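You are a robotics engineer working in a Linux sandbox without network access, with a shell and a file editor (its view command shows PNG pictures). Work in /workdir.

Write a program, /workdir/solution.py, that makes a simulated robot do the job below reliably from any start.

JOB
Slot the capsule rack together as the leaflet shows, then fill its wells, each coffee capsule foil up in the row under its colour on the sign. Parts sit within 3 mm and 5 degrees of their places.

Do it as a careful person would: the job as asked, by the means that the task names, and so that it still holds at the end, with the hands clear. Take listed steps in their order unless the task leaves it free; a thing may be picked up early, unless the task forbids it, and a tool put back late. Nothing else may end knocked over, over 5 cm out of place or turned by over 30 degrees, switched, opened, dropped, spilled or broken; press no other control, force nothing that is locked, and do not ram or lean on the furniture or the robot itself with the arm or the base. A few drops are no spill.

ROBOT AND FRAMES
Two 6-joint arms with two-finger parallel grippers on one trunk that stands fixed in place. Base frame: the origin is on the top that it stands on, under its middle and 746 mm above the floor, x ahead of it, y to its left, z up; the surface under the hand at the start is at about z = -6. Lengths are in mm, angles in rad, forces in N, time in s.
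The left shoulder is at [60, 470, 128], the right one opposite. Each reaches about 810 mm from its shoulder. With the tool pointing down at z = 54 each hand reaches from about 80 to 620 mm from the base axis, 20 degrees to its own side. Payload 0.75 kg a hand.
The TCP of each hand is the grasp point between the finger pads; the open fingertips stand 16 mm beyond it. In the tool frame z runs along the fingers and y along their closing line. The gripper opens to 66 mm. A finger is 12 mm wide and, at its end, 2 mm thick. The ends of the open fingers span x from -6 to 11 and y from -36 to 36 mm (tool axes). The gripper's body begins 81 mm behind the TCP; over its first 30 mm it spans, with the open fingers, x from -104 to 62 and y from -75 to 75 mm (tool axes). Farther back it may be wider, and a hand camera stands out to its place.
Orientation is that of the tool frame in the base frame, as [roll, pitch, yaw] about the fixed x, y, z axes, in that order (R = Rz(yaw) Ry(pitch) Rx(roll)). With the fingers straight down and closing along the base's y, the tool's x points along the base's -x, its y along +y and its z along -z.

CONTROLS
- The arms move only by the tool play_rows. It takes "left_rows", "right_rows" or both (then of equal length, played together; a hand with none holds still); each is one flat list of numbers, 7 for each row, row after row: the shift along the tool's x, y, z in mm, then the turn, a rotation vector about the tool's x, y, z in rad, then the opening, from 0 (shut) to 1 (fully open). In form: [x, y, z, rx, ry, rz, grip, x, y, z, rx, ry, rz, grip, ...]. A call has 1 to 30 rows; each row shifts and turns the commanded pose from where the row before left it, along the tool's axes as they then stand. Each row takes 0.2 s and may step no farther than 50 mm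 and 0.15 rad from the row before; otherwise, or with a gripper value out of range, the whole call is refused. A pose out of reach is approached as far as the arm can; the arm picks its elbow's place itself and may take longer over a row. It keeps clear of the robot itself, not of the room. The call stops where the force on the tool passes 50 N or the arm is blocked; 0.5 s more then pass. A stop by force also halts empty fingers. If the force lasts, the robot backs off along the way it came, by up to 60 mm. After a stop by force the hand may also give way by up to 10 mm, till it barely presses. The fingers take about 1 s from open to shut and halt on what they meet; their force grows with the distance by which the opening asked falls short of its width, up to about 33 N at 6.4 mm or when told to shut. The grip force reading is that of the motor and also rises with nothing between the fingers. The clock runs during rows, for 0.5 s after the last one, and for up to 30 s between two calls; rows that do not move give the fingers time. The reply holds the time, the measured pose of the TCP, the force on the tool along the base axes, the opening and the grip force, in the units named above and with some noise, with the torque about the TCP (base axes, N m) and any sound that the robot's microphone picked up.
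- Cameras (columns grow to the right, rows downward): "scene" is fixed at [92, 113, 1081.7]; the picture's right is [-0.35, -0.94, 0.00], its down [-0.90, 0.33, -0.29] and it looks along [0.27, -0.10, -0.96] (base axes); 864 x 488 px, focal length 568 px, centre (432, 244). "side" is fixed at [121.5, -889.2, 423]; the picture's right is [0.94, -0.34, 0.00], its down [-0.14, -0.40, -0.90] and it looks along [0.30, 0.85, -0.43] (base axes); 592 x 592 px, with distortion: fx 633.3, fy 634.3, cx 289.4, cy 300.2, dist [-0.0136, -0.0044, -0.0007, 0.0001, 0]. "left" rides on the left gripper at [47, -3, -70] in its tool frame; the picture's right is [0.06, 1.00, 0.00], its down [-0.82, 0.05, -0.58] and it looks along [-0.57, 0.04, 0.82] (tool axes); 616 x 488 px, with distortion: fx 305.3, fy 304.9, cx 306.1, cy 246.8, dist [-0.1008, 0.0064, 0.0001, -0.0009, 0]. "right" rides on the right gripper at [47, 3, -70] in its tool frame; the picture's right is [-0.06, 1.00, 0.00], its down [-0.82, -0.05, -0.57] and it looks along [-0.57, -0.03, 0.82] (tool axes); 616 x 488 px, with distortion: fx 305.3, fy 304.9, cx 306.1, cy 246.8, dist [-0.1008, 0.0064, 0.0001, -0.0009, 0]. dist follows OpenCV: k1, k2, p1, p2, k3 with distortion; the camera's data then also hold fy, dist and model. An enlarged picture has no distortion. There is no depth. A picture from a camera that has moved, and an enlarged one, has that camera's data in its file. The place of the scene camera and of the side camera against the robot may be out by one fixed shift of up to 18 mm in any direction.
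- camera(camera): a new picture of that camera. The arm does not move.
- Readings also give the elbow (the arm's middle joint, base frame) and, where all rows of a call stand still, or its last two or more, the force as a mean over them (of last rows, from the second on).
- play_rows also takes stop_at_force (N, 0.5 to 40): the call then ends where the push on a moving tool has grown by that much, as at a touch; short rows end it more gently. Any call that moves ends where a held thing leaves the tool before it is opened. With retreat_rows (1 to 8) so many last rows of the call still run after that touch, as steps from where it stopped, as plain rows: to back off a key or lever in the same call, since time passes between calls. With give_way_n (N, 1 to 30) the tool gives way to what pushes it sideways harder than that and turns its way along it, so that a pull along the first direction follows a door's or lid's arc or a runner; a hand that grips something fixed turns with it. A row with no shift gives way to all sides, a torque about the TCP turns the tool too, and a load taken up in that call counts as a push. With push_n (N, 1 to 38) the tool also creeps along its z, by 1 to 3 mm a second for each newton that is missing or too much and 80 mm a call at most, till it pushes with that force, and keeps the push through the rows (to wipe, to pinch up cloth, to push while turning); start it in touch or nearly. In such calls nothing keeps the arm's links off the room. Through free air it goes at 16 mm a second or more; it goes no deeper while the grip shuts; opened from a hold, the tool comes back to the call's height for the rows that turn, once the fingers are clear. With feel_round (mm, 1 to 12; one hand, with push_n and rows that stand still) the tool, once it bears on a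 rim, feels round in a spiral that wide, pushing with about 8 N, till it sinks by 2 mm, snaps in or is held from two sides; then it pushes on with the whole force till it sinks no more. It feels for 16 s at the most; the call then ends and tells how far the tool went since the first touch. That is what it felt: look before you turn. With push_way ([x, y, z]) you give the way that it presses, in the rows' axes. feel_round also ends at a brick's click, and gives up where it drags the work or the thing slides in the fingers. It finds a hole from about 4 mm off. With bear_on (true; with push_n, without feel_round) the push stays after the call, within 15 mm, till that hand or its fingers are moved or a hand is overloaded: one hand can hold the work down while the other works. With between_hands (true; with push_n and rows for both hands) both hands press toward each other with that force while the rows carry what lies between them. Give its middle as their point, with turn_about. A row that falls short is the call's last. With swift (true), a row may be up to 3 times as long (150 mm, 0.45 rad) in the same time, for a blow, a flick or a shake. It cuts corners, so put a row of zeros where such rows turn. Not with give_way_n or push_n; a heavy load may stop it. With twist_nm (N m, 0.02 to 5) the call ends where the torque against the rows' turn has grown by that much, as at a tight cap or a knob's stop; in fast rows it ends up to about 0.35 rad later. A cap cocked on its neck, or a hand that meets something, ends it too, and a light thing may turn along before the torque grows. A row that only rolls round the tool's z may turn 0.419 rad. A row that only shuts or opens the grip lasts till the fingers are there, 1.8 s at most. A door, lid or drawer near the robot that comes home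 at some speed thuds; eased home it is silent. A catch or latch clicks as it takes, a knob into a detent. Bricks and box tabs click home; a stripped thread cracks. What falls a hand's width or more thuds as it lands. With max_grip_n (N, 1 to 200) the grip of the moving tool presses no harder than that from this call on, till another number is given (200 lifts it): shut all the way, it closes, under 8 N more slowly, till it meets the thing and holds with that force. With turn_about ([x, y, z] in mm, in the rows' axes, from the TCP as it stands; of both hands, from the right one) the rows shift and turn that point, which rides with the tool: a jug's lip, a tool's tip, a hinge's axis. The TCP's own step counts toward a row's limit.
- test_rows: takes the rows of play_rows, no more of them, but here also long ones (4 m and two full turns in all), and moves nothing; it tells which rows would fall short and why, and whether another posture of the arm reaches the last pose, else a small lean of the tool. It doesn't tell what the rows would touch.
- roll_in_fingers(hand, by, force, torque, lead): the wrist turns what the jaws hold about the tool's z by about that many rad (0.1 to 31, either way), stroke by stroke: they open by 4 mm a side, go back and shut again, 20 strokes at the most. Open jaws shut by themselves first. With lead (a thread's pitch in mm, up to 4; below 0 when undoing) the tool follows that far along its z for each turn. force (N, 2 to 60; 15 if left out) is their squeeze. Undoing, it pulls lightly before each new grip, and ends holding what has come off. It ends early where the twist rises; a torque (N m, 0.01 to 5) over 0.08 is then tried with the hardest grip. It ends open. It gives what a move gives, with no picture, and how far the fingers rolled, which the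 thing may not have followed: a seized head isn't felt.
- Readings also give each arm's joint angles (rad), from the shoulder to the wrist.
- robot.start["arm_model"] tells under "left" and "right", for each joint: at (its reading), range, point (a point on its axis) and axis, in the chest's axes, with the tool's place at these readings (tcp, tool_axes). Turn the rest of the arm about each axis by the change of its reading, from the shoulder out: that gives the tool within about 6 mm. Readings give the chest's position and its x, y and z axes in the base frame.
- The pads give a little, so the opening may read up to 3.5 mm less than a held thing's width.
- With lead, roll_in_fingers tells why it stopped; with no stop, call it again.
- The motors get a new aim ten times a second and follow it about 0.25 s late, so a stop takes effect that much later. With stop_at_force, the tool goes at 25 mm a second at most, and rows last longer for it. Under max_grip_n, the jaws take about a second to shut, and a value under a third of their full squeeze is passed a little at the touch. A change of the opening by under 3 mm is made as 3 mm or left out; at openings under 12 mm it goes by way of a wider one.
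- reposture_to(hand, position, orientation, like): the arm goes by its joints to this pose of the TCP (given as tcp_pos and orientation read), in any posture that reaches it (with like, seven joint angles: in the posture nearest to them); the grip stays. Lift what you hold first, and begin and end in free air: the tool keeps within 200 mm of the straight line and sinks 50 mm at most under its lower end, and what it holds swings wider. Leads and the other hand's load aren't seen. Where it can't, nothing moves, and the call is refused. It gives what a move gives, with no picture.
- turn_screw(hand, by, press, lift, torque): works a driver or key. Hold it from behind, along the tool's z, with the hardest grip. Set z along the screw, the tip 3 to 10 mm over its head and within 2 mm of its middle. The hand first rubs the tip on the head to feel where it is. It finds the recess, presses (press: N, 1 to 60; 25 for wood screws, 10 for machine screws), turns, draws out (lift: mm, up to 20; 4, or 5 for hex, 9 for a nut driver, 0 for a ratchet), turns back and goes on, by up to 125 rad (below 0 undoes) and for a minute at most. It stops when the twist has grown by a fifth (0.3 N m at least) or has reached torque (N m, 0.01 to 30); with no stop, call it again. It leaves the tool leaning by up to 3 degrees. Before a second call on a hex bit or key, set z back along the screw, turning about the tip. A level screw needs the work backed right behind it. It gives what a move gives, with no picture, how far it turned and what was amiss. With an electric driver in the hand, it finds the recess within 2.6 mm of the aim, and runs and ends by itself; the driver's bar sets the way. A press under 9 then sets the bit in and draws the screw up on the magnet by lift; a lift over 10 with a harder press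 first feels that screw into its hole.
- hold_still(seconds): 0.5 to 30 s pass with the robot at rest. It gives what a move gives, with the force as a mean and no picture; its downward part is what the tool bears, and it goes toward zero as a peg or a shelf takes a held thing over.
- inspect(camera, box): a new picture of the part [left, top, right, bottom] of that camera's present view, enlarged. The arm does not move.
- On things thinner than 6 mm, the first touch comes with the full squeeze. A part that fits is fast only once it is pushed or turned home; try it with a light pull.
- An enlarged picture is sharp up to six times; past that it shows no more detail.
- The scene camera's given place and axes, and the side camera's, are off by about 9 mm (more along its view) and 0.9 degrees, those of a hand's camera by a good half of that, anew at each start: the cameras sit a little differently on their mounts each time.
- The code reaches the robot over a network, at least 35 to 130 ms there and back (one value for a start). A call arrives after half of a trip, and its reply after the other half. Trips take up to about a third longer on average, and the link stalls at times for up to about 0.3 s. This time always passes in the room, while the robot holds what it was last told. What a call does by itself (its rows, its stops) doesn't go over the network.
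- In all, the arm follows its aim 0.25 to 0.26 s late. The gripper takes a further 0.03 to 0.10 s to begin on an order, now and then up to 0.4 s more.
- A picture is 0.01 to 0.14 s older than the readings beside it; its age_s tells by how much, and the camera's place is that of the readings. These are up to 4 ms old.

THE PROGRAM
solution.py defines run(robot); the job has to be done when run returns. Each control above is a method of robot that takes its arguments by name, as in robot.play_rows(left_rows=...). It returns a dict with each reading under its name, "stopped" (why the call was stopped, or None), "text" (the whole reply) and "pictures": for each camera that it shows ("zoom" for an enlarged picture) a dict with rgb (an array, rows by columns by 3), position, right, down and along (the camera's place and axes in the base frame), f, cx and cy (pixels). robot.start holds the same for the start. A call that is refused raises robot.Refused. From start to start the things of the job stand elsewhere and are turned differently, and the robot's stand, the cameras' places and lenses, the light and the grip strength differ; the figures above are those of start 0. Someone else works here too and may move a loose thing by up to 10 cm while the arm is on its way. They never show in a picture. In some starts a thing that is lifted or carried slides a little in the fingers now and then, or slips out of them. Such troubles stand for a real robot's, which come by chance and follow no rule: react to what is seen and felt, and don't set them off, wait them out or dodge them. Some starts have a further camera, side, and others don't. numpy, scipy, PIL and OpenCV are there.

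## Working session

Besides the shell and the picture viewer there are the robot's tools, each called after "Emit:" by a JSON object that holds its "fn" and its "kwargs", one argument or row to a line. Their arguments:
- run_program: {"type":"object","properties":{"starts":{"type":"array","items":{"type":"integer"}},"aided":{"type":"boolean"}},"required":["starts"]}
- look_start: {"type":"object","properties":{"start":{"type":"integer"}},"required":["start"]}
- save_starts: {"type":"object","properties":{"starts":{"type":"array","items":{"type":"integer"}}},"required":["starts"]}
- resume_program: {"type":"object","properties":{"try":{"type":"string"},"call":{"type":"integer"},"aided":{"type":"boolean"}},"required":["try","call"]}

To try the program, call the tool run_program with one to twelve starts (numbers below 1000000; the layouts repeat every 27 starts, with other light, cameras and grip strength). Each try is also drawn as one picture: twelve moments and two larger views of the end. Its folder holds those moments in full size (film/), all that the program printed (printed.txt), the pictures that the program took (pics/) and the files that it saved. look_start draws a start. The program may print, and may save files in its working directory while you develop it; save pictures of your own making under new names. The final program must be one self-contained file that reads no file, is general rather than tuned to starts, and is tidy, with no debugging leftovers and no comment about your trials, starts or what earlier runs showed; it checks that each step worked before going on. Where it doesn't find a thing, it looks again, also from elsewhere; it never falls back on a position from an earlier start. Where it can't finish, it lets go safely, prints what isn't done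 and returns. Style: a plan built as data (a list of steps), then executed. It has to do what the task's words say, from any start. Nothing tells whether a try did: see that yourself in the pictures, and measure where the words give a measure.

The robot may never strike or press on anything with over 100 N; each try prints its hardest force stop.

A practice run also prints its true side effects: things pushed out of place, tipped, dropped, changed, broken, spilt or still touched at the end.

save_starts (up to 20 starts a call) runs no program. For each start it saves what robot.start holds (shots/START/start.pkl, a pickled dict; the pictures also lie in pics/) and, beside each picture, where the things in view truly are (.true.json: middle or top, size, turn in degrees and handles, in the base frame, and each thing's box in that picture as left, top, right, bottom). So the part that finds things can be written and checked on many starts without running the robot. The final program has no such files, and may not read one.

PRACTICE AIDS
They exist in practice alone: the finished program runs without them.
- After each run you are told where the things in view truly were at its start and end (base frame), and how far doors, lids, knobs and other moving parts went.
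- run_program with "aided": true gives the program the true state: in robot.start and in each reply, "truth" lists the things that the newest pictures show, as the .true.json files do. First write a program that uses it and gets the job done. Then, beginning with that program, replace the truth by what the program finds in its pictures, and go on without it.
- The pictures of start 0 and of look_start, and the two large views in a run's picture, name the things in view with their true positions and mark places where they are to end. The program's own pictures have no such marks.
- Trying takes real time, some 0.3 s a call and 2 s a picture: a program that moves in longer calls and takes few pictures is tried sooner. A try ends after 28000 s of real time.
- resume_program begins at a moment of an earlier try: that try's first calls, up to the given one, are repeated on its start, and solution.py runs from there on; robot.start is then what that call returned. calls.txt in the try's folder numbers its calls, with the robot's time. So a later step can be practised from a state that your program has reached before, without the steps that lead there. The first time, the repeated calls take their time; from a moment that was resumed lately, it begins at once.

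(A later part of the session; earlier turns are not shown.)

```bash
cd /workdir && cat opt.json && ls && wc -l p/*.py
```

```text
{"cases": [{"t": 548.7, "from": ["/workdir/runs/023_start234", "13_0"], "tilt": [13, 14, 15, 16, 17], "steps": 18}, {"t": 598.2, "from": ["/workdir/runs/023_start240", "13_0"], "drop": [[13], [14], [15], [16]], "high": 90, "steps": 18}]}NOTES.md
build.py
caps
case
e1.py
e2.py
e3.py
ed.py
fin
ins
lg
mock.py
mont.py
offs
opt.json
p
p_011
p_015
p_017
p_019
p_021
p_022
p_023
pics
rec
runs
sh
shots
slides.py
sol.py
solution.py
src
start0
t1.py
t10.py
t11.py
t12.py
t13.py
t14.py
t15.py
t16.py
t17.py
t18.py
t19.py
t2.py
t20.py
t21.py
t22.py
t23.py
t24.py
t25.py
t26.py
t27.py
t28.py
t29.py
t3.py
t30.py
t31.py
t32.py
t4.py
t40.py
t41.py
t42.py
t43.py
t5.py
t50.py
t51.py
t52.py
t53.py
t54.py
t55.py
t56.py
t57.py
t58.py
t6.py
t60.py
t61.py
t62.py
t63.py
t64.py
t7.py
t8.py
tr.py
v
   135 p/a_geometry.py
   195 p/b_shapes.py
   145 p/c_belief.py
   295 p/d_vision.py
   220 p/e_arm.py
   365 p/f_world.py
   381 p/g_planner.py
   488 p/h_skills.py
    68 p/i_plan.py
    80 p/z_dbg.py
  2372 total
```

Emit:
{"fn": "resume_program", "kwargs": {
  "try": "023_start234",
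  "call": 431
}}

```text
start 234: the program crashed; ended at 549 s after 0 calls; force stops 0; side effects: none; picture: runs/024_start234/film.png
truly, at the start (base frame, mm): slate foot middle [361.0, 83.0, 10.0], turned -97.0 degrees; stepped side middle [567.0, 371.0, 91.0], turned -97.0 degrees; stepped side middle [521.0, 376.0, 91.0], turned -97.0 degrees; cross rail middle [436.0, 386.0, 26.0], turned -97.0 degrees; flavour sign middle [478.0, 382.0, 42.0], turned -97.0 degrees; capsule shelf middle [363.0, 395.0, 11.0], turned -95.0 degrees; coffee capsule middle [369.0, -114.0, 15.0], turned -97.0 degrees; coffee capsule middle [352.0, -261.0, 15.0], turned -3.0 degrees; coffee capsule middle [361.0, -188.0, 15.0], turned -50.0 degrees; capsule shelf middle [260.0, 386.0, 11.0], turned -103.0 degrees; coffee capsule middle [428.0, -196.0, 15.0], turned 138.0 degrees; coffee capsule middle [516.0, -69.0, 15.0], turned -170.0 degrees; coffee capsule middle [429.0, -113.0, 15.0], turned 3.0 degrees; capsule shelf middle [285.0, -215.0, 11.0], turned -98.0 degrees; coffee capsule middle [377.0, -395.0, 11.0], turned 136.0 degrees; coffee capsule middle [260.0, -381.0, 11.0], turned 77.0 degrees
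truly, at the end (base frame, mm): slate foot middle [361.0, 83.0, 10.0], turned -97.0 degrees; stepped side middle [350.0, -11.0, 87.0], turned -7.0 degrees; stepped side middle [372.0, 177.0, 87.0], turned -7.0 degrees; cross rail middle [363.0, 83.0, 73.0], turned -97.0 degrees; flavour sign middle [465.0, 71.0, 166.0], turned -97.0 degrees; capsule shelf middle [429.0, 76.0, 121.0], turned 83.0 degrees; coffee capsule middle [369.0, -114.0, 15.0], turned -97.0 degrees; coffee capsule middle [352.0, -261.0, 15.0], turned -3.0 degrees; coffee capsule middle [361.0, -188.0, 15.0], turned -50.0 degrees; capsule shelf middle [377.0, 81.0, 97.0], turned 83.0 degrees; coffee capsule middle [428.0, -196.0, 15.0], turned 138.0 degrees; coffee capsule middle [516.0, -69.0, 15.0], turned -170.0 degrees; coffee capsule middle [429.0, -113.0, 15.0], turned 3.0 degrees; capsule shelf middle [325.0, 87.0, 73.0], turned 84.0 degrees; coffee capsule middle [377.0, -396.0, 11.0], turned 136.0 degrees; coffee capsule middle [260.0, -381.0, 11.0], turned 77.0 degrees
Traceback (most recent call last):
  File "solution.py", line 2279, in run
    worker, plan, failures, troubled = Worker(robot), make_plan(), collections.Counter(), False
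                                       ~~~~~~^^^^^^^
  File "solution.py", line 1757, in __init__
    self.world = World(robot)
                 ~~~~~^^^^^^^
  File "solution.py", line 1019, in __init__
    self.arms = [Arm(robot, hand, self.belief) for hand in SHOULDER]
                 ~~~^^^^^^^^^^^^^^^^^^^^^^^^^^
  File "solution.py", line 860, in __init__
    picture = robot.start["pictures"][hand]
              ~~~~~~~~~~~~~~~~~~~~~~~^^^^^^
KeyError: 'left'
```

```bash
cd /workdir && cat p/z_dbg.py p/i_plan.py && cat case build.py
```

```text
import os, pickle, time
np.set_printoptions(precision=1, suppress=True, linewidth=200)
U = np.array([1, 1, 1, 1e3, 1e3, 1e3])
DBG = dict(f=None, n=0, pics=[], t=0.0, dir=None, save=True)
def _p(name):
    if DBG['dir'] is None: DBG['dir'] = os.getcwd()
    return os.path.join(DBG['dir'], name)
def log(*a):
    if not DBG['save']:
        if DBG.get('echo'): print(*a)
        return
    with open(_p('log.txt'), 'a') as f: print('%6.1f' % DBG['t'], *a, file=f)
def trace(arm, target, before, told, free, n):
    DBG['t'] = arm.reply['time']
    if not DBG['save']: return
    extra = [l for l in arm.reply['text'].split('\n') if not l.startswith(('time', 'left', 'right', 'chest'))]
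    if extra: log('TEXT', extra)
    with open(_p('trace.pkl'), 'ab') as f: pickle.dump((DBG['t'], arm.hand, target, before, arm.q, told - arm.joints.reading, arm.ways, free, n, arm.load, arm.width, arm.reply[arm.hand + '_force']), f)
def flush():
    for pic in DBG['pics'] if DBG['save'] else ():
        os.makedirs(_p('o'), exist_ok=True)
        cv2.imwrite(_p('o/%03d.jpg' % pic.n), pic.img[..., ::-1], [cv2.IMWRITE_JPEG_QUALITY, 92, cv2.IMWRITE_JPEG_SAMPLING_FACTOR, 0x111111])
    DBG['pics'] = []; DBG['used'] = False
def shot(pic, data):
    if DBG.get('used'): flush()
    DBG['n'] += 1; pic.n = DBG['n']; pic.img = np.array(data['rgb']).copy(); DBG['pics'].append(pic)
    return pic
def seen(world, pic, thing, fit):
    DBG['used'] = True
    if not fit.count: return
    ok = hasattr(fit, 'jump')
    log('     #%d' % getattr(pic, 'n', 0), pic.camera.name, thing.name, '%.2f/%d' % (fit.score, fit.count), *([fit.jump * U, '%.0f' % fit.surprise + '!' * int(fit.surprise > 30)] if ok else ['REJECT']))
    if not hasattr(pic, 'img'): return
    back = inv(pic.camera.pose())
    P = pic.visible(thing.shape, fit.T, [(back @ T, s) for T, s in world.solids([thing]) if s is not HAND_BODY or norm((back @ T)[:3, 3]) > 120], 3)[0]
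    for u in pic.pixels(apply(fit.T, P)).astype(int): pic.img[u[1], u[0]] = (0, 255, 0) if ok else (255, 0, 0)
import json
OPT = json.load(open('/workdir/opt.json'))
cv2.setNumThreads(1)
def dump(world):
    for a in world.arms: log('CAL', a.hand, a.joints.offset * 1e3, log6(inv(HAND_CAMERA[a.hand]) @ a.camera.T) * U, log6(a.joints.parent.T) * U)
    if DBG['save']: pickle.dump({t.name: t.pose() for t in world.things + [world.mat]}, open(_p('layout.pkl'), 'wb'))
def snapshot(worker, tag, extra=None):
    if not DBG['save']: return
    names = {id(v): k for k, v in globals().items() if isinstance(v, Shape) or (isinstance(v, type) and v.__module__ == Shape.__module__)}
    names[id(worker.world.robot)] = '@robot'
    class P(pickle.Pickler):
        def persistent_id(s, o): return '@none' if isinstance(o, Picture) else names.get(id(o))
    os.makedirs(_p('s'), exist_ok=True)
    with open(_p('s/%s.pkl' % tag), 'wb') as f: P(f).dump((worker, extra))
def restore(path, robot=None):
    class L(pickle.Unpickler):
        def persistent_load(s, k): return robot if k == '@robot' else None if k == '@none' else globals()[k]
    r = L(open(path, 'rb')).load(); vars(r[0].planner).setdefault('failed_picks', [])
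    return r
class Counted:
    def __init__(s, robot): s.robot = robot; s.start = robot.start; s.Refused = robot.Refused; s.calls = 0
    def __getattr__(s, k):
        f = getattr(s.robot, k)
        def g(**a):
            s.calls += 1
            return f(**a)
        return g
def chaos(arm, postures):
    if 'drop' not in OPT or not arm.load[0]: return
    if 'rng' not in DBG:
        r = DBG['rng'] = np.random.default_rng(int(abs(sum(arm.robot.start['left_tcp_pos'])) / 10) + OPT.get('seed', 0))
        DBG['drops'] = [r.choice(g) for g in OPT['drop']]
    if DBG['step'] not in DBG['drops']: return
    DBG['drops'].remove(DBG['step'])
    if OPT.get('free'):
        wk = DBG['worker']; part = wk.current; r = DBG['rng']; L = wk.planner.free_places(part)[:40]
        for i in r.permutation(len(L)):
            q = arm.joints_for(shift(z=OPT['free']) @ L[i] @ turn(X, r.choice([-.3, .3])) @ inv(part.T))
            if leeway(q) > 0 and (way := wk.planner.route(arm, q)) is not None: arm.travel(way); postures = [arm.q]; break
    z = forward(arm.hand, np.array(postures))[:, 2, 3]
    k = DBG['rng'].choice(np.flatnonzero(z < z.min() + OPT.get('high', 60)))
    arm.follow(postures[:k + 1]); log('CHAOS', arm.tool.pose()[:3, 3])
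    arm.opening = min(arm.width + 8, 66); arm.send_rows([None] * 5); arm.grip(0)
    raise Trouble('dropped on purpose')
# -------------------------------------------------------------------------------------- plan

# The steps of one group may be done in any order.
Step = collections.namedtuple("Step", "name action arguments group", defaults=[(), None])
ATTEMPTS = 7


def make_plan():
    """The leaflet's steps. A part is given by its shape, its seat, and the parts that bear and guide it."""
    level, frame = 77.0, ("foot", "left side", "right side")
    rows = list(zip(("top", "second", "third", "bottom"), PINS[::-1], TREADS[::-1]))
    return [
        Step("clearing the view", Worker.clear_view),
        Step("survey", Worker.survey),
        Step("calibration", Worker.calibrate),
        Step("finding the rest", Worker.find_the_rest),
        Step("left side", Worker.fit, (SIDE, shift(-SPAN, 0, level) @ turn(Z, np.pi / 2), ["foot"])),
        Step("right side", Worker.fit, (SIDE, shift(SPAN, 0, level) @ turn(Z, np.pi / 2), ["foot"])),
        Step("rail", Worker.fit, (RAIL, shift(0, RAIL_SLOT, level - 14), frame)),
        Step("sign", Worker.fit, (SIGN, shift(0, SIGN_SLOT, level + 79), frame)),
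        *(Step(f"{row} shelf", Worker.fit, (SHELF, shift(0, y, level + z + 8.5), frame)) for row, y, z in rows),
        Step("reading the sign", Worker.read_sign),
        *(Step(f"capsule {k + 1} of the {row} shelf", Worker.fit,
               (CAPSULE, shift(x, 0, 20 - WELL_DEPTH), [f"{row} shelf"], k), group=row)
          for row, _, _ in rows for k, x in enumerate(WELLS)),
        Step("last look", Worker.last_look),
    ]


def next_step(left, failures):
    """The first step that is left, or another of its group if it keeps failing."""
    peers = [step for step in left if step.group and step.group == left[0].group]
    return min(peers, key=lambda step: failures[step.name] // 2, default=left[0])


def run(robot):
    robot = Counted(robot)  #DBG
    if "cases" in OPT: OPT.update(min(OPT["cases"], key=lambda case: abs(case["t"] - robot.start["time"])))  #DBG
    worker, plan, failures, troubled = Worker(robot), make_plan(), collections.Counter(), False
    if "from" in OPT: worker, troubled = restore(OPT["from"][0] + "/s/%s.pkl" % OPT["from"][1], robot)  #DBG
    while left := [step for step in plan if step.name not in worker.done]:
        name, action, arguments, _ = next_step(left, failures)
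        if failures[name] >= ATTEMPTS:
            break
        k = [s.name for s in plan].index(name); tag = "%d_%d%s" % (k, failures[name], "r" * troubled)  #DBG
        DBG["step"] = k; DBG["worker"] = worker  #DBG
        if k >= OPT.get("steps", 99): flush(); return  #DBG
        log("=====", tag, name, "cpu %.0f" % time.process_time(), "calls", robot.calls); snapshot(worker, tag, troubled)  #DBG
        try:
            if troubled:
                worker.recover(afresh=failures[name] in (3, 5))
            else:
                worker.done[name] = action(worker, *arguments)
            troubled = False
        except (Trouble, robot.Refused) as trouble:
            print(f"{name}: {trouble}")
            if failures[name] >= OPT.get("fails", 99): log("TROUBLE", trouble); flush(); return  #DBG
            log("TROUBLE", trouble)  #DBG
            failures[name] += 1
            troubled = True
    flush()  #DBG
    if left and "calibration" in worker.done:
        try:
            worker.stand_back()
        except (Trouble, robot.Refused) as trouble:
            print(trouble)
    if "drop" in OPT: return  #DBG
    print("Not done: " + ", ".join(step.name for step in left) if left else "The rack is built and filled.")
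#!/usr/bin/env python
# case run:step:{json} ... -> opt.json for resume_program
import sys,re,json
C=[]
for a in sys.argv[1:]:
    run,k,o=a.split(':',2);m=re.search(r'(\d+\.\d) ===== %s .* calls (\d+)'%k,open(f'/workdir/runs/{run}/log.txt').read())
    C.append({'t':float(m[1]),'from':[f'/workdir/runs/{run}',k],**json.loads(o)});print(run,'call',m[2],'t',m[1])
json.dump({'cases':C},open('/workdir/opt.json','w'))
import glob,sys,re
final='final' in sys.argv
out=[]
for f in sorted(glob.glob('/workdir/p/*.py')):
    if final and f.endswith('_dbg.py'): continue
    out.append(''.join(l for l in open(f) if not(final and '#DBG' in l)).strip('\n')+'\n')
txt='\n\n'.join(out)
open('/workdir/sol.py','w').write(txt)
if 'lib' not in sys.argv: open('/workdir/solution.py','w').write(txt)
compile(txt,'sol','exec');print(txt.count('\n'),'lines')
```

```bash
cd /workdir && cat p/h_skills.py
```

```text
# ------------------------------------------------------------------------------------ skills

class Worker:
    """Carries out the steps of the plan."""

    def __init__(self, robot):
        self.world = World(robot)
        self.planner = Planner(self.world)
        self.belief, self.arms = self.world.belief, self.world.arms
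        self.done = {"foot": self.world.foot}
        self.current = None

    def move(self, arm, goal):
        way = self.planner.route(arm, goal)
        if way is None:
            snapshot(self, "noway", (arm, goal))  #DBG
            raise Trouble(f"there is no clear way for the {arm.hand} arm")
        arm.travel(way)

    def rest_posture(self, arm):
        """Out of the scene camera's way; a hand that holds something stays over the table."""
        outward = -0.25 if self.world.held_by(arm) else 0.9
        return tucked([outward if arm.hand == "left" else -outward, 0, 0, 0, 0, 0])

    def park(self, arm):
        if abs(arm.q - self.rest_posture(arm)).max() > 0.15:
            self.move(arm, self.rest_posture(arm))

    def clear_view(self):
        for arm in self.arms:
            arm.rest()
            arm.travel([arm.q - (0, 0.25, 0, 0, 0, 0), tucked(arm.q), self.rest_posture(arm)])

    def survey(self):
        world = self.world
        missing = world.find(world.scene, [world.foot, world.holder])
        world.find_mat()
        for thing in self.search(missing):
            raise Trouble(f"the {thing.name} wasn't found")
        world.find(world.scene, world.parts[len(RACKED):])
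        world.as_surveyed = world.photograph(world.scene).image

    def find_the_rest(self):
        self.search([part for part in self.world.parts if part.parent is None])

    def search(self, things):
        """Finds things with the scene camera, or else with the hand cameras from all over the table.
        Gives those that weren't found."""
        world = self.world
        missing = things and world.find(world.scene, things, fallen=True)
        missing = [thing for thing in things if thing in missing or thing in world.parts and not self.examine(thing)]
        spots = [world.mat.pose() @ shift(x, y) for x in (-260, -60, 130) for y in (-380, -190, 0, 190, 380)]
        spots += [shift(*thing.T[:2, 3], 40) for thing in missing if thing.block]
        while missing and spots:
            spots.sort(key=lambda T: -norm((T - missing[0].pose())[:2, 3]))
            if arm := self.visit(apply(spots.pop(), FOOT.corners[1::2]), (300, 450)):
                missing = world.find(arm.camera, missing, fallen=True)
                self.park(arm)
        return missing

    def visit(self, points, distances):
        """Gives the arm that has brought its camera over these points, or None."""
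        arms = self.arms[::1 if points[:, Y].mean() > 0 else -1]
        return next((arm for arm in arms if self.watch(arm, points, ranges=[distances])), None)

    def examine(self, part):
        """Whether a hand's camera bears out what the scene camera has found."""
        world, T = self.world, part.pose()
        points = apply(T, part.shape.points(30))
        if arm := self.visit(points[points[:, Z] >= points[:, Z].mean()], (190, 330)):
            world.lose(part)
            world.confirm(arm.camera, part, T, fallen=True)
            self.park(arm)
        return part.parent and world.look(world.scene, part) is not False

    def withdraw(self):
        """Takes both hands up and out of the way, with what they still hold."""
        for arm in self.arms:
            arm.rest()
            arm.lead, arm.stalls, part = Lead(arm.hand), 0, self.world.held_by(arm)
            if part and not self.holds(arm):
                self.world.lose(part)
                part = None
            if not part and not arm.opening:
                arm.load = arm.NO_LOAD
                arm.grip(arm.width + 8)
            solids, load = self.planner.obstacles([arm, part]), part and (part.T, part.shape)
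            if self.planner.clearance(arm, arm.q[None], arm.width, solids, load)[0] < 8:
                arm.glide(self.clear_of(arm, arm.tool.pose()), 6)
        for arm in sorted(self.arms, key=lambda arm: -arm.tool.pose()[Z, 3]):
            self.park(arm)

    def take_stock(self):
        """Looks whether everything is where it is thought to be, and finds anew what isn't.
        Gives the steps whose parts have left their seats; those that nothing was built on are to be done again."""
        world = self.world
        self.withdraw()
        if self.current in world.loose or self.current and not self.current.parent:
            world.find(world.scene, [self.current], fallen=True)
        astray = world.missed([world.foot, world.holder, *world.loose], [world.scene])
        for base in (world.foot, world.holder):
            if base in astray:
                world.loosen(base, spread((40, 40, 0), (0, 0, 0.15)))
            things = [thing for thing in world.things if base in thing.lineage()]
            seen = world.measure(world.view(world.scene, things, margin=100 if base in astray else 12))
            astray += [thing for thing in things if seen[thing] is False]
        fitted = {name: part for name, part in self.done.items() if part in world.parts}
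        amiss = [name for name, part in fitted.items() if part in astray or not self.sits(part)]
        for name in amiss:
            log("AMISS", name, fitted[name] in astray, log6(inv(self.seat_of(fitted[name])) @ fitted[name].pose()) * U)  #DBG
            if fitted[name].shape is list(fitted.values())[-1].shape:
                del self.done[name]
        self.search([part for part in world.parts if part not in self.done.values()
                     and (part.parent is None or part in astray or part is self.current and part in world.loose)])
        return amiss

    def last_look(self):
        if amiss := self.take_stock():
            raise Trouble("not in place: " + ", ".join(amiss))
        world, sign = self.world, self.done["sign"].pose()
        picture = world.photograph(world.scene, np.array([part.pose()[:3, 3] for part in world.parts]))
        for T in (part.pose() for part in world.parts if part.shape is CAPSULE):
            wanted = self.done["reading the sign"][abs((inv(sign) @ T)[X, 3] - np.array(WELLS)).argmin()]
            log("   colour", wanted, picture.flavour(apply(inv(world.scene.pose()) @ T, FOIL)))  #DBG
            if picture.flavour(apply(inv(world.scene.pose()) @ T, FOIL)) not in (wanted, None):
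                raise Trouble(f"a capsule of another colour sits in the {wanted} row")

    def recover(self, afresh):
        """Gets ready to go on after a trouble, with empty hands if afresh.
        If the trouble came before the work began, all is learnt anew."""
        if "calibration" not in self.done:
            return self.__init__(self.world.robot)
        if afresh:
            self.stand_back()
        self.take_stock()

    def empty_hands(self, but=None):
        for arm in self.arms:
            if (part := self.world.held_by(arm)) not in (None, but):
                self.put_down(arm, part, self.planner.stopover(part, None))
                self.park(arm)

    def stand_back(self):
        self.withdraw()
        self.empty_hands()

    def calibrate(self):
        """Each hand looks at the foot and at a part on its side, from postures that differ much."""
        world, rewind = self.world, self.belief.bookmark()
        world.record = []
        dump(world)  #DBG
        for arm in self.arms:
            shelves = [part for part in world.things if part.shape is SHELF]
            near = min([world.holder] + shelves, key=lambda t: norm(t.pose()[:2, 3] - SHOULDER[arm.hand][:2, 3] - (400, 0)))
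            good = 0
            for thing, count in ((world.foot, 6), (near, 2)):
                views = self.planner.vantages(arm, apply(thing.pose(), thing.shape.corners[1::2]), (200, 340))
                most = max((share for _, share in views), default=0)
                views = [q for q, share in views if share >= 0.7 * most]
                chosen = []
                while views and len(chosen) < count:
                    views.sort(key=lambda q: norm((np.array([arm.q, *chosen]) - q) * (2, 2, 2, 1.5, 1.5, 0.6), axis=1).min())
                    chosen.append(views.pop())
                while chosen:
                    chosen.sort(key=lambda q: -abs(q - arm.q).max())
                    way = self.planner.route(arm, chosen.pop(), insist=False)
                    if way is not None:
                        arm.travel(way)
                        good += bool(world.look(arm.camera, thing, margin=45 if good < 2 else 15))
            self.park(arm)
        cameras = world.replay(rewind)
        if min(cameras.count(arm.camera) for arm in self.arms) < 5:
            raise Trouble("the hands' pictures don't agree")
        world.unpack_holder()
        dump(world)  #DBG

    def watch(self, arm, points, facing=None, extra=(), ranges=((170, 270), (250, 420))):
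        """Brings the arm's camera to where it sees these points well; False if there is no such place."""
        arm.opening = arm.FULL_OPENING
        for distances in ranges:
            views = self.planner.vantages(arm, points, distances, facing, extra)
            for q, share in sorted(views, key=lambda view: 0.02 * norm(view[0] - arm.q) - view[1])[:4]:
                way = self.planner.route(arm, q, insist=False) if share > 0.35 else None
                if way is not None:
                    arm.travel(way)
                    return True
        return False

    def read_sign(self):
        sign = self.done["sign"]
        spots = np.array([np.linspace(p.mean(0) - (18, 0, 0), p.mean(0) + (18, 0, 0), 12) for p in PATCHES])
        for arm in self.arms:
            if self.watch(arm, apply(sign.pose(), np.vstack(spots)), -sign.pose()[:3, Y]):
                picture = self.world.photograph(arm.camera, apply(sign.pose(), 1.2 * SIGN.corners))
                self.world.measure([(picture, sign)])
                colours = [picture.flavour(apply(inv(arm.camera.pose()) @ sign.pose(), row)) for row in spots]
                log("sign", colours)  #DBG
                if set(colours) == set(HUES):
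                    return colours
                self.park(arm)
        raise Trouble("the sign couldn't be read")

    def clear_of(self, arm, T):
        """The pose in the clear from which the tool goes straight to T, or to which it leaves."""
        part = self.world.held_by(arm)
        out = self.planner.way_out(arm, T, arm.grasp.opening if part else arm.opening,
                                   self.planner.obstacles([part, *self.arms]), part and (part.T, part.shape))
        return shift(z=30) @ T if out is None else out

    def holds(self, arm):
        return abs(arm.width - arm.grasp.width) < 2.5 + 0.12 * arm.grasp.width

    def close_on(self, arm, part, grasp):
        arm.grasp = grasp
        arm.grip(0, max_grip_n=grasp.force)
        if not self.holds(arm):
            arm.grip(grasp.opening)
            raise Trouble(f"the fingers missed the {part.name}")
        on_part = adjoint(grasp.T)
        self.world.loosen(part, on_part @ spread((0.7, 1.2, 0.5), (0.02, 0.02, 0.015)) @ on_part.T)
        self.belief.attach(part, arm.tool)
        arm.load = (HANDLING[part.shape].mass, part.T[:3, 3])

    def let_go(self, arm, part, support):
        self.belief.attach(part, support)
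        arm.load = arm.NO_LOAD
        arm.grip(min(arm.grasp.opening, arm.grasp.width + 10))
        self.world.loosen(part, spread(1, (0.03, 0.03 if part.shape is CAPSULE else 0.01, 0.01)))

    def pick(self, arm, part, grasp):
        """Takes the part up; if it turns out to lie otherwise than was planned for, the hand stays above it."""
        log("PICK", arm.hand, part.name, log6(grasp.T @ DOWN) * U, "at", part.pose()[:3, 3])  #DBG
        world, lay, planned = self.world, part.pose(), part.pose() @ grasp.T

        def target():
            if not world.look(arm.camera, part) or length_of(part.pose() - lay) > 11:
                raise Trouble(f"the {part.name} isn't where it was")
            return part.pose() @ grasp.T

        self.park(world.other(arm))
        arm.opening = grasp.opening
        start = self.clear_of(arm, planned)
        self.move(arm, arm.joints_for(start))
        near = [t for t in world.loose if t is not part and t.shape.distance((inv(t.pose()) @ planned)[None, :3, 3]) < 130]
        for thing in world.missed(near, [world.scene, arm.camera]):
            raise Trouble(f"the {thing.name} isn't where it was")
        world.loosen(part, world.play(part))
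        T = target()
        if length_of((T - planned) @ shift(z=-60)) > 7:
            return
        back = unit((start - planned)[:3, 3])
        over = shift(*back * min(length_of(start - planned), (14 if part.shape in (SHELF, CAPSULE) else 26) / back[Z]))
        arm.glide(over @ T)
        T, tolerance = target(), np.array([1.2, 1, 1.2, 0.03, 0.03, 0.02])
        arm.steer(arm.tool, over @ T, 1.5 * tolerance, 3)
        arm.glide(shift(*2 * back) @ T, 6)
        arm.steer(arm.tool, T, tolerance, 5)
        self.close_on(arm, part, grasp)
        if grasp.force == BY_THE_POST.force:
            self.hoist(arm, part)
        arm.glide(self.clear_of(arm, arm.tool.pose()), 6)
        self.check_hold(arm, part)

    def hoist(self, arm, side):
        """Stands a fallen side up on its lower edge, by its post, which turns between the lightly shut fingers."""
        T, tool, edge = side.pose(), arm.tool.pose(), shift(z=SIDE.bounds[0, Z])
        upright = T @ edge @ turn(X, np.linspace(0, -np.arctan2(T[Z, Y], T[Z, Z]), 28)) @ inv(edge)
        grip = apply(inv(side.T), (2.5, 0, 12))
        arc = apply(upright, grip) - apply(T, grip)
        solids = self.planner.obstacles([side, arm])
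        for share in (1, 0.6, 0.3, 0):
            postures = arm.joints_for(shift(*(arc * (share, share, 1)).T) @ tool)
            if leeway(postures).min() > 0 and self.planner.clearance(arm, postures[3:], arm.width, solids).min() > 5:
                break
        arm.follow(np.clip(postures, Q_LOW, Q_HIGH), free=False)
        arm.grip(0, max_grip_n=HANDLING[SIDE].force)
        side.T = inv(shift(*arc[-1]) @ tool) @ upright[-1]
        self.world.loosen(side, 25 * self.world.play(side))

    def check_hold(self, arm, part, cameras=()):
        """Sees how the part sits in the fingers, between which it may have slid or turned."""
        if not self.holds(arm):
            raise Trouble(f"the {part.name} has left the fingers")
        world = self.world
        sights = [sight for camera in cameras or [arm.camera] for sight in world.view(camera, [part])]
        world.loosen(part, world.play(part))
        if world.measure(sights)[part] is False and not world.find_in_hand(part, sights + world.view(world.scene, [part], margin=80)):
            raise Trouble(f"the {part.name} isn't seen in the fingers")
        log("   in hand", log6(inv(arm.grasp.T) @ inv(part.T)) * U, arm.width)  #DBG

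    def aim(self, arm, part, T):
        """Of the frames in which the part looks the same, gives it the one that suits the arm best at T."""
        found = shared_grasp(Holds(self.planner, arm, part, T, as_held=True))
        if not found:
            raise Trouble(f"the {arm.hand} arm can't bring the {part.name} to its place")
        arm.grasp = arm.grasp._replace(T=found[1].T @ part.T @ arm.grasp.T)  #DBG
        self.belief.relabel(part, inv(found[1].T @ part.T))

    def carry(self, arm, part, T, step=6, **options):
        """Takes the held part straight to T."""
        if leeway(arm.joints_for(T @ inv(part.T))) < -0.04:
            raise Trouble(f"the {part.name} has turned too far in the fingers")
        arm.glide(T @ inv(part.T), step, **options)

    def lower(self, arm, part, T):
        """Lowers the held part toward T, a few millimetres at a time, until something bears it."""
        height = np.inf
        while height - (height := (part.pose() - T)[Z, 3]) > 2 and height > 0.3:
            self.carry(arm, part, shift(z=max(height - 8, -3)) @ T, 20, free=False)

    def put_down(self, arm, part, move):
        if not move:
            raise Trouble(f"there is no place to put the {part.name} down")
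        log("PUT", arm.hand, part.name, move.place[:3, 3])  #DBG
        place = move.place
        self.aim(arm, part, place)
        self.move(arm, arm.joints_for(self.clear_of(arm, place @ inv(part.T))))
        self.check_hold(arm, part)
        self.carry(arm, part, shift(z=6) @ place)
        arm.steer(part, shift(z=4) @ place, np.array([3, 3, 2, 0.02, 0.01, 0.1]), 3)
        self.lower(arm, part, shift(z=-1) @ place)
        self.let_go(arm, part, self.world.ground)
        arm.glide(self.clear_of(arm, arm.tool.pose()), 6)
        self.world.look(arm.camera, part)

    def hand_over(self, giver, part, move):
        log("HANDOVER", giver.hand, part.name, log6(move.handover.T @ DOWN) * U, log6(move.place) * U)  #DBG
        taker, grasp = self.world.other(giver), move.handover
        self.park(taker)
        self.move(giver, giver.joints_for(move.place @ inv(part.T)))
        self.check_hold(giver, part)
        self.world.look(self.world.scene, part)
        taker.opening = grasp.opening
        self.move(taker, taker.joints_for(part.pose() @ grasp.T @ shift(z=-60)))
        for back in (30, 0):
            self.world.look(taker.camera, part)
            T = part.pose() @ grasp.T @ shift(z=-back)
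            taker.glide(T, 8)
            taker.steer(taker.tool, T, np.array([1.5, 1, 1.5, 0.03, 0.04, 0.02]), 4)
        self.close_on(taker, part, grasp)
        giver.load = giver.NO_LOAD
        giver.grip(giver.grasp.opening)
        giver.glide(giver.tool.pose() @ shift(z=-60), 10)
        self.park(giver)
        self.check_hold(taker, part)

    def seat_of(self, part):
        """The part's place on what bears it; one that spans the sides follows them where they stand a little off."""
        T = part.guides[0].pose() @ part.seat
        if len(part.guides) == 1:
            return T
        left, right = (apply(inv(T) @ side.pose() @ inv(self.seat_of(side)) @ T, (x, 0, 0))
                       for side, x in zip(part.guides[1:], (-SPAN, SPAN)))
        return T @ shift(*(left + right)[:2] / 2) @ turn(Z, (right - left)[Y] / (2 * SPAN))

    def proud(self, part):
        """How high the higher end of the part stands over its seat."""
        error = inv(self.seat_of(part)) @ part.pose()
        return apply(error, part.shape.bounds * (1, 0, 0))[:, Z].max()

    def sits(self, part, lenience=1.0):
        """Whether the part is at its place, and all the way down."""
        error = inv(part.guides[0].pose() @ part.seat) @ part.pose()
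        return max(norm(error[:2, 3]) / 3, self.proud(part) / 3, np.degrees(np.arccos(min(error[Z, Z], 1))) / 5) < lenience

    def ease_in(self, arm, part, T, entry, cameras):
        """Takes the held part past a height over its seat T at which it enters a guide. Where it catches,
        it is rubbed about under a light push, ever wider. False if that doesn't help."""
        sole = Node("sole", part, shift(z=part.shape.bounds[0, Z]))
        arm.steer(sole, shift(z=entry) @ T @ sole.T, HANDLING[part.shape].tolerance, 7, hover=4)
        # The first millimetres are made by the shoulder alone, as that lands the truest.
        dip = (entry - 3 + (T - part.pose())[Z, 3]) / arm.motions(sole)[Z, 1]
        arm.follow([arm.q + (0, dip, 0, 0, 0, 0)], free=False)
        log("   dip", log6(inv(T @ sole.T) @ sole.pose()) * U)  #DBG
        x, y, yaw = np.sin(np.outer((3, 2, 4), np.linspace(0, 2 * np.pi, 30)))
        for reach in (0, 1.5, 3.5):
            rub = shift(reach * x, reach * y) @ turn(Z, reach * yaw / SPAN) if reach else I4[None]
            height = min(entry - 5, (part.pose() - T)[Z, 3])
            arm.follow(arm.joints_for(shift(z=height) @ T @ rub @ inv(part.T)), free=False)
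            self.world.loosen(part, 2 * reach * self.world.play(part))
            self.check_hold(arm, part, cameras)
            log("   rub", len(rub), log6(inv(T @ sole.T) @ sole.pose()) * U, "proud %.1f" % (self.proud(part) - entry))  #DBG
            if self.proud(part) < entry - 2:
                return True
        return False

    def insert(self, arm, part):
        """Lowers the held part into its seat, watching it against the parts that guide it."""
        log("INSERT", arm.hand, part.name)  #DBG
        world, entries, helper = self.world, HANDLING[part.shape].entries, self.world.other(arm)
        self.aim(arm, part, self.seat_of(part))
        cameras = [arm.camera]

        def goal(height=0):
            if "bias" in OPT and world.carrier(part): return shift(z=height) @ self.seat_of(part) @ exp6(OPT["bias"])  #DBG
            return shift(z=height) @ self.seat_of(part)

        def observe():
            sights = world.view(world.scene, [world.foot, part], [world.foot, *part.guides])
            for camera in cameras:
                sights += world.view(camera, [part], part.guides, margin=30)
            seen = world.measure(sights)
            log("   off", log6(inv(self.seat_of(part)) @ part.pose()) * U)  #DBG
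            for thing in (*part.guides, part):
                if seen[thing] is False:
                    raise Trouble(f"the {thing.name} isn't where it should be")

        self.park(helper)
        high = self.clear_of(arm, goal() @ inv(part.T))
        lane = self.planner.lane(arm, goal(entries[0] + 9) @ inv(part.T), high)
        self.move(arm, arm.joints_for(lane @ high))
        rim = part.shape.points(22)
        rim = apply(goal(entries[0] + 3), rim[rim[:, Z] < rim[:, Z].min() + 1])
        if self.watch(helper, rim, extra=arm.solids(arm.joints_for(goal() @ inv(part.T)))):
            cameras.insert(0, helper.camera)
        self.check_hold(arm, part, cameras)
        observe()
        self.carry(arm, part, lane @ goal(entries[0] + 9))
        for _ in range(5):
            self.carry(arm, part, goal(entries[0] + 7), 20)
            world.loosen(part, world.play(part) / 9)
            observe()
            if DBG["step"] in OPT.get("tilt", []): OPT["tilt"].remove(DBG["step"]); a = DBG["step"] * 2.2; self.lower(arm, part, goal(8) @ shift(5 * np.cos(a), 5 * np.sin(a))); log("CHAOS tilt"); break  #DBG
            if all(self.ease_in(arm, part, goal(), entry, cameras) for entry in entries):
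                self.lower(arm, part, goal())
            for thing in (part, *part.guides):
                world.loosen(thing, world.play(thing) / (9 if thing is world.foot else 2))
            observe()
            if self.sits(part, lenience=1.5):
                break
            log("AGAIN")  #DBG
            self.carry(arm, part, goal(entries[0] + 10), 4)
            self.check_hold(arm, part, cameras)
        else:
            raise Trouble(f"the {part.name} doesn't go in")
        self.let_go(arm, part, part.guides[0])
        if part.shape is CAPSULE:
            world.loosen(part, spread(2.5, (0.15, 0.15, 0)))
        arm.glide(self.clear_of(arm, arm.tool.pose()), 6)
        observe()
        if self.sits(part, lenience=1.5):
            self.belief.update(part.parent, part, inv(part.parent.pose()) @ goal(), np.linalg.inv(2 * world.play(part)))
        if not self.sits(part):
            raise Trouble(f"the {part.name} hasn't stayed in its seat")

    def bring(self, part):
        """Takes the part to its seat, by way of a stopover or of the other hand where one arm can't."""
        planner = self.planner
        self.empty_hands(but=part)
        for _ in range(10):
            carrier, seat = self.world.carrier(part), self.seat_of(part)
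            move = (planner.direct(part, seat) or planner.stopover(part, seat) or planner.hoist(part)
                    or planner.handover(part, seat) or planner.handover(part, None))
            if not move:
                break
            if not carrier:
                planner.failed_picks.append((move.arm, part.pose() @ move.grasp.T))
                self.pick(move.arm, part, move.grasp)
                planner.failed_picks.pop()
            elif move.handover:
                self.hand_over(carrier, part, move)
            elif move.place is not None:
                self.put_down(carrier, part, move)
            else:
                return self.insert(carrier, part)
        planner.failed_picks.clear()
        part.setbacks += 1
        raise Trouble(f"no way was found to bring the {part.name} to its place")

    def fit(self, shape, seat, guides, column=None):
        """Fits a part of this shape; its seat is given on the first guide. A capsule has its column's colour."""
        guides = [self.done[name] for name in guides]
        colour, T = None if column is None else self.done["reading the sign"][column], guides[0].pose() @ seat
        free = [part for part in self.world.things
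                if part.shape is shape and part.colour == colour and part not in self.done.values()]
        free = [part for part in free if length_of(part.pose() - T) < 25] or free
        if not free:
            raise Trouble("no such part was found")

        def effort(part):
            move = self.planner.direct(part, T)
            return part.setbacks, (move.cost if move else 99) + length_of(part.pose() - T) / 300

        if self.current not in free or self.current.setbacks and not self.world.carrier(self.current):
            self.current = min(free, key=effort)
        self.current.seat, self.current.guides = seat, guides
        self.bring(self.current)
        return self.current
```

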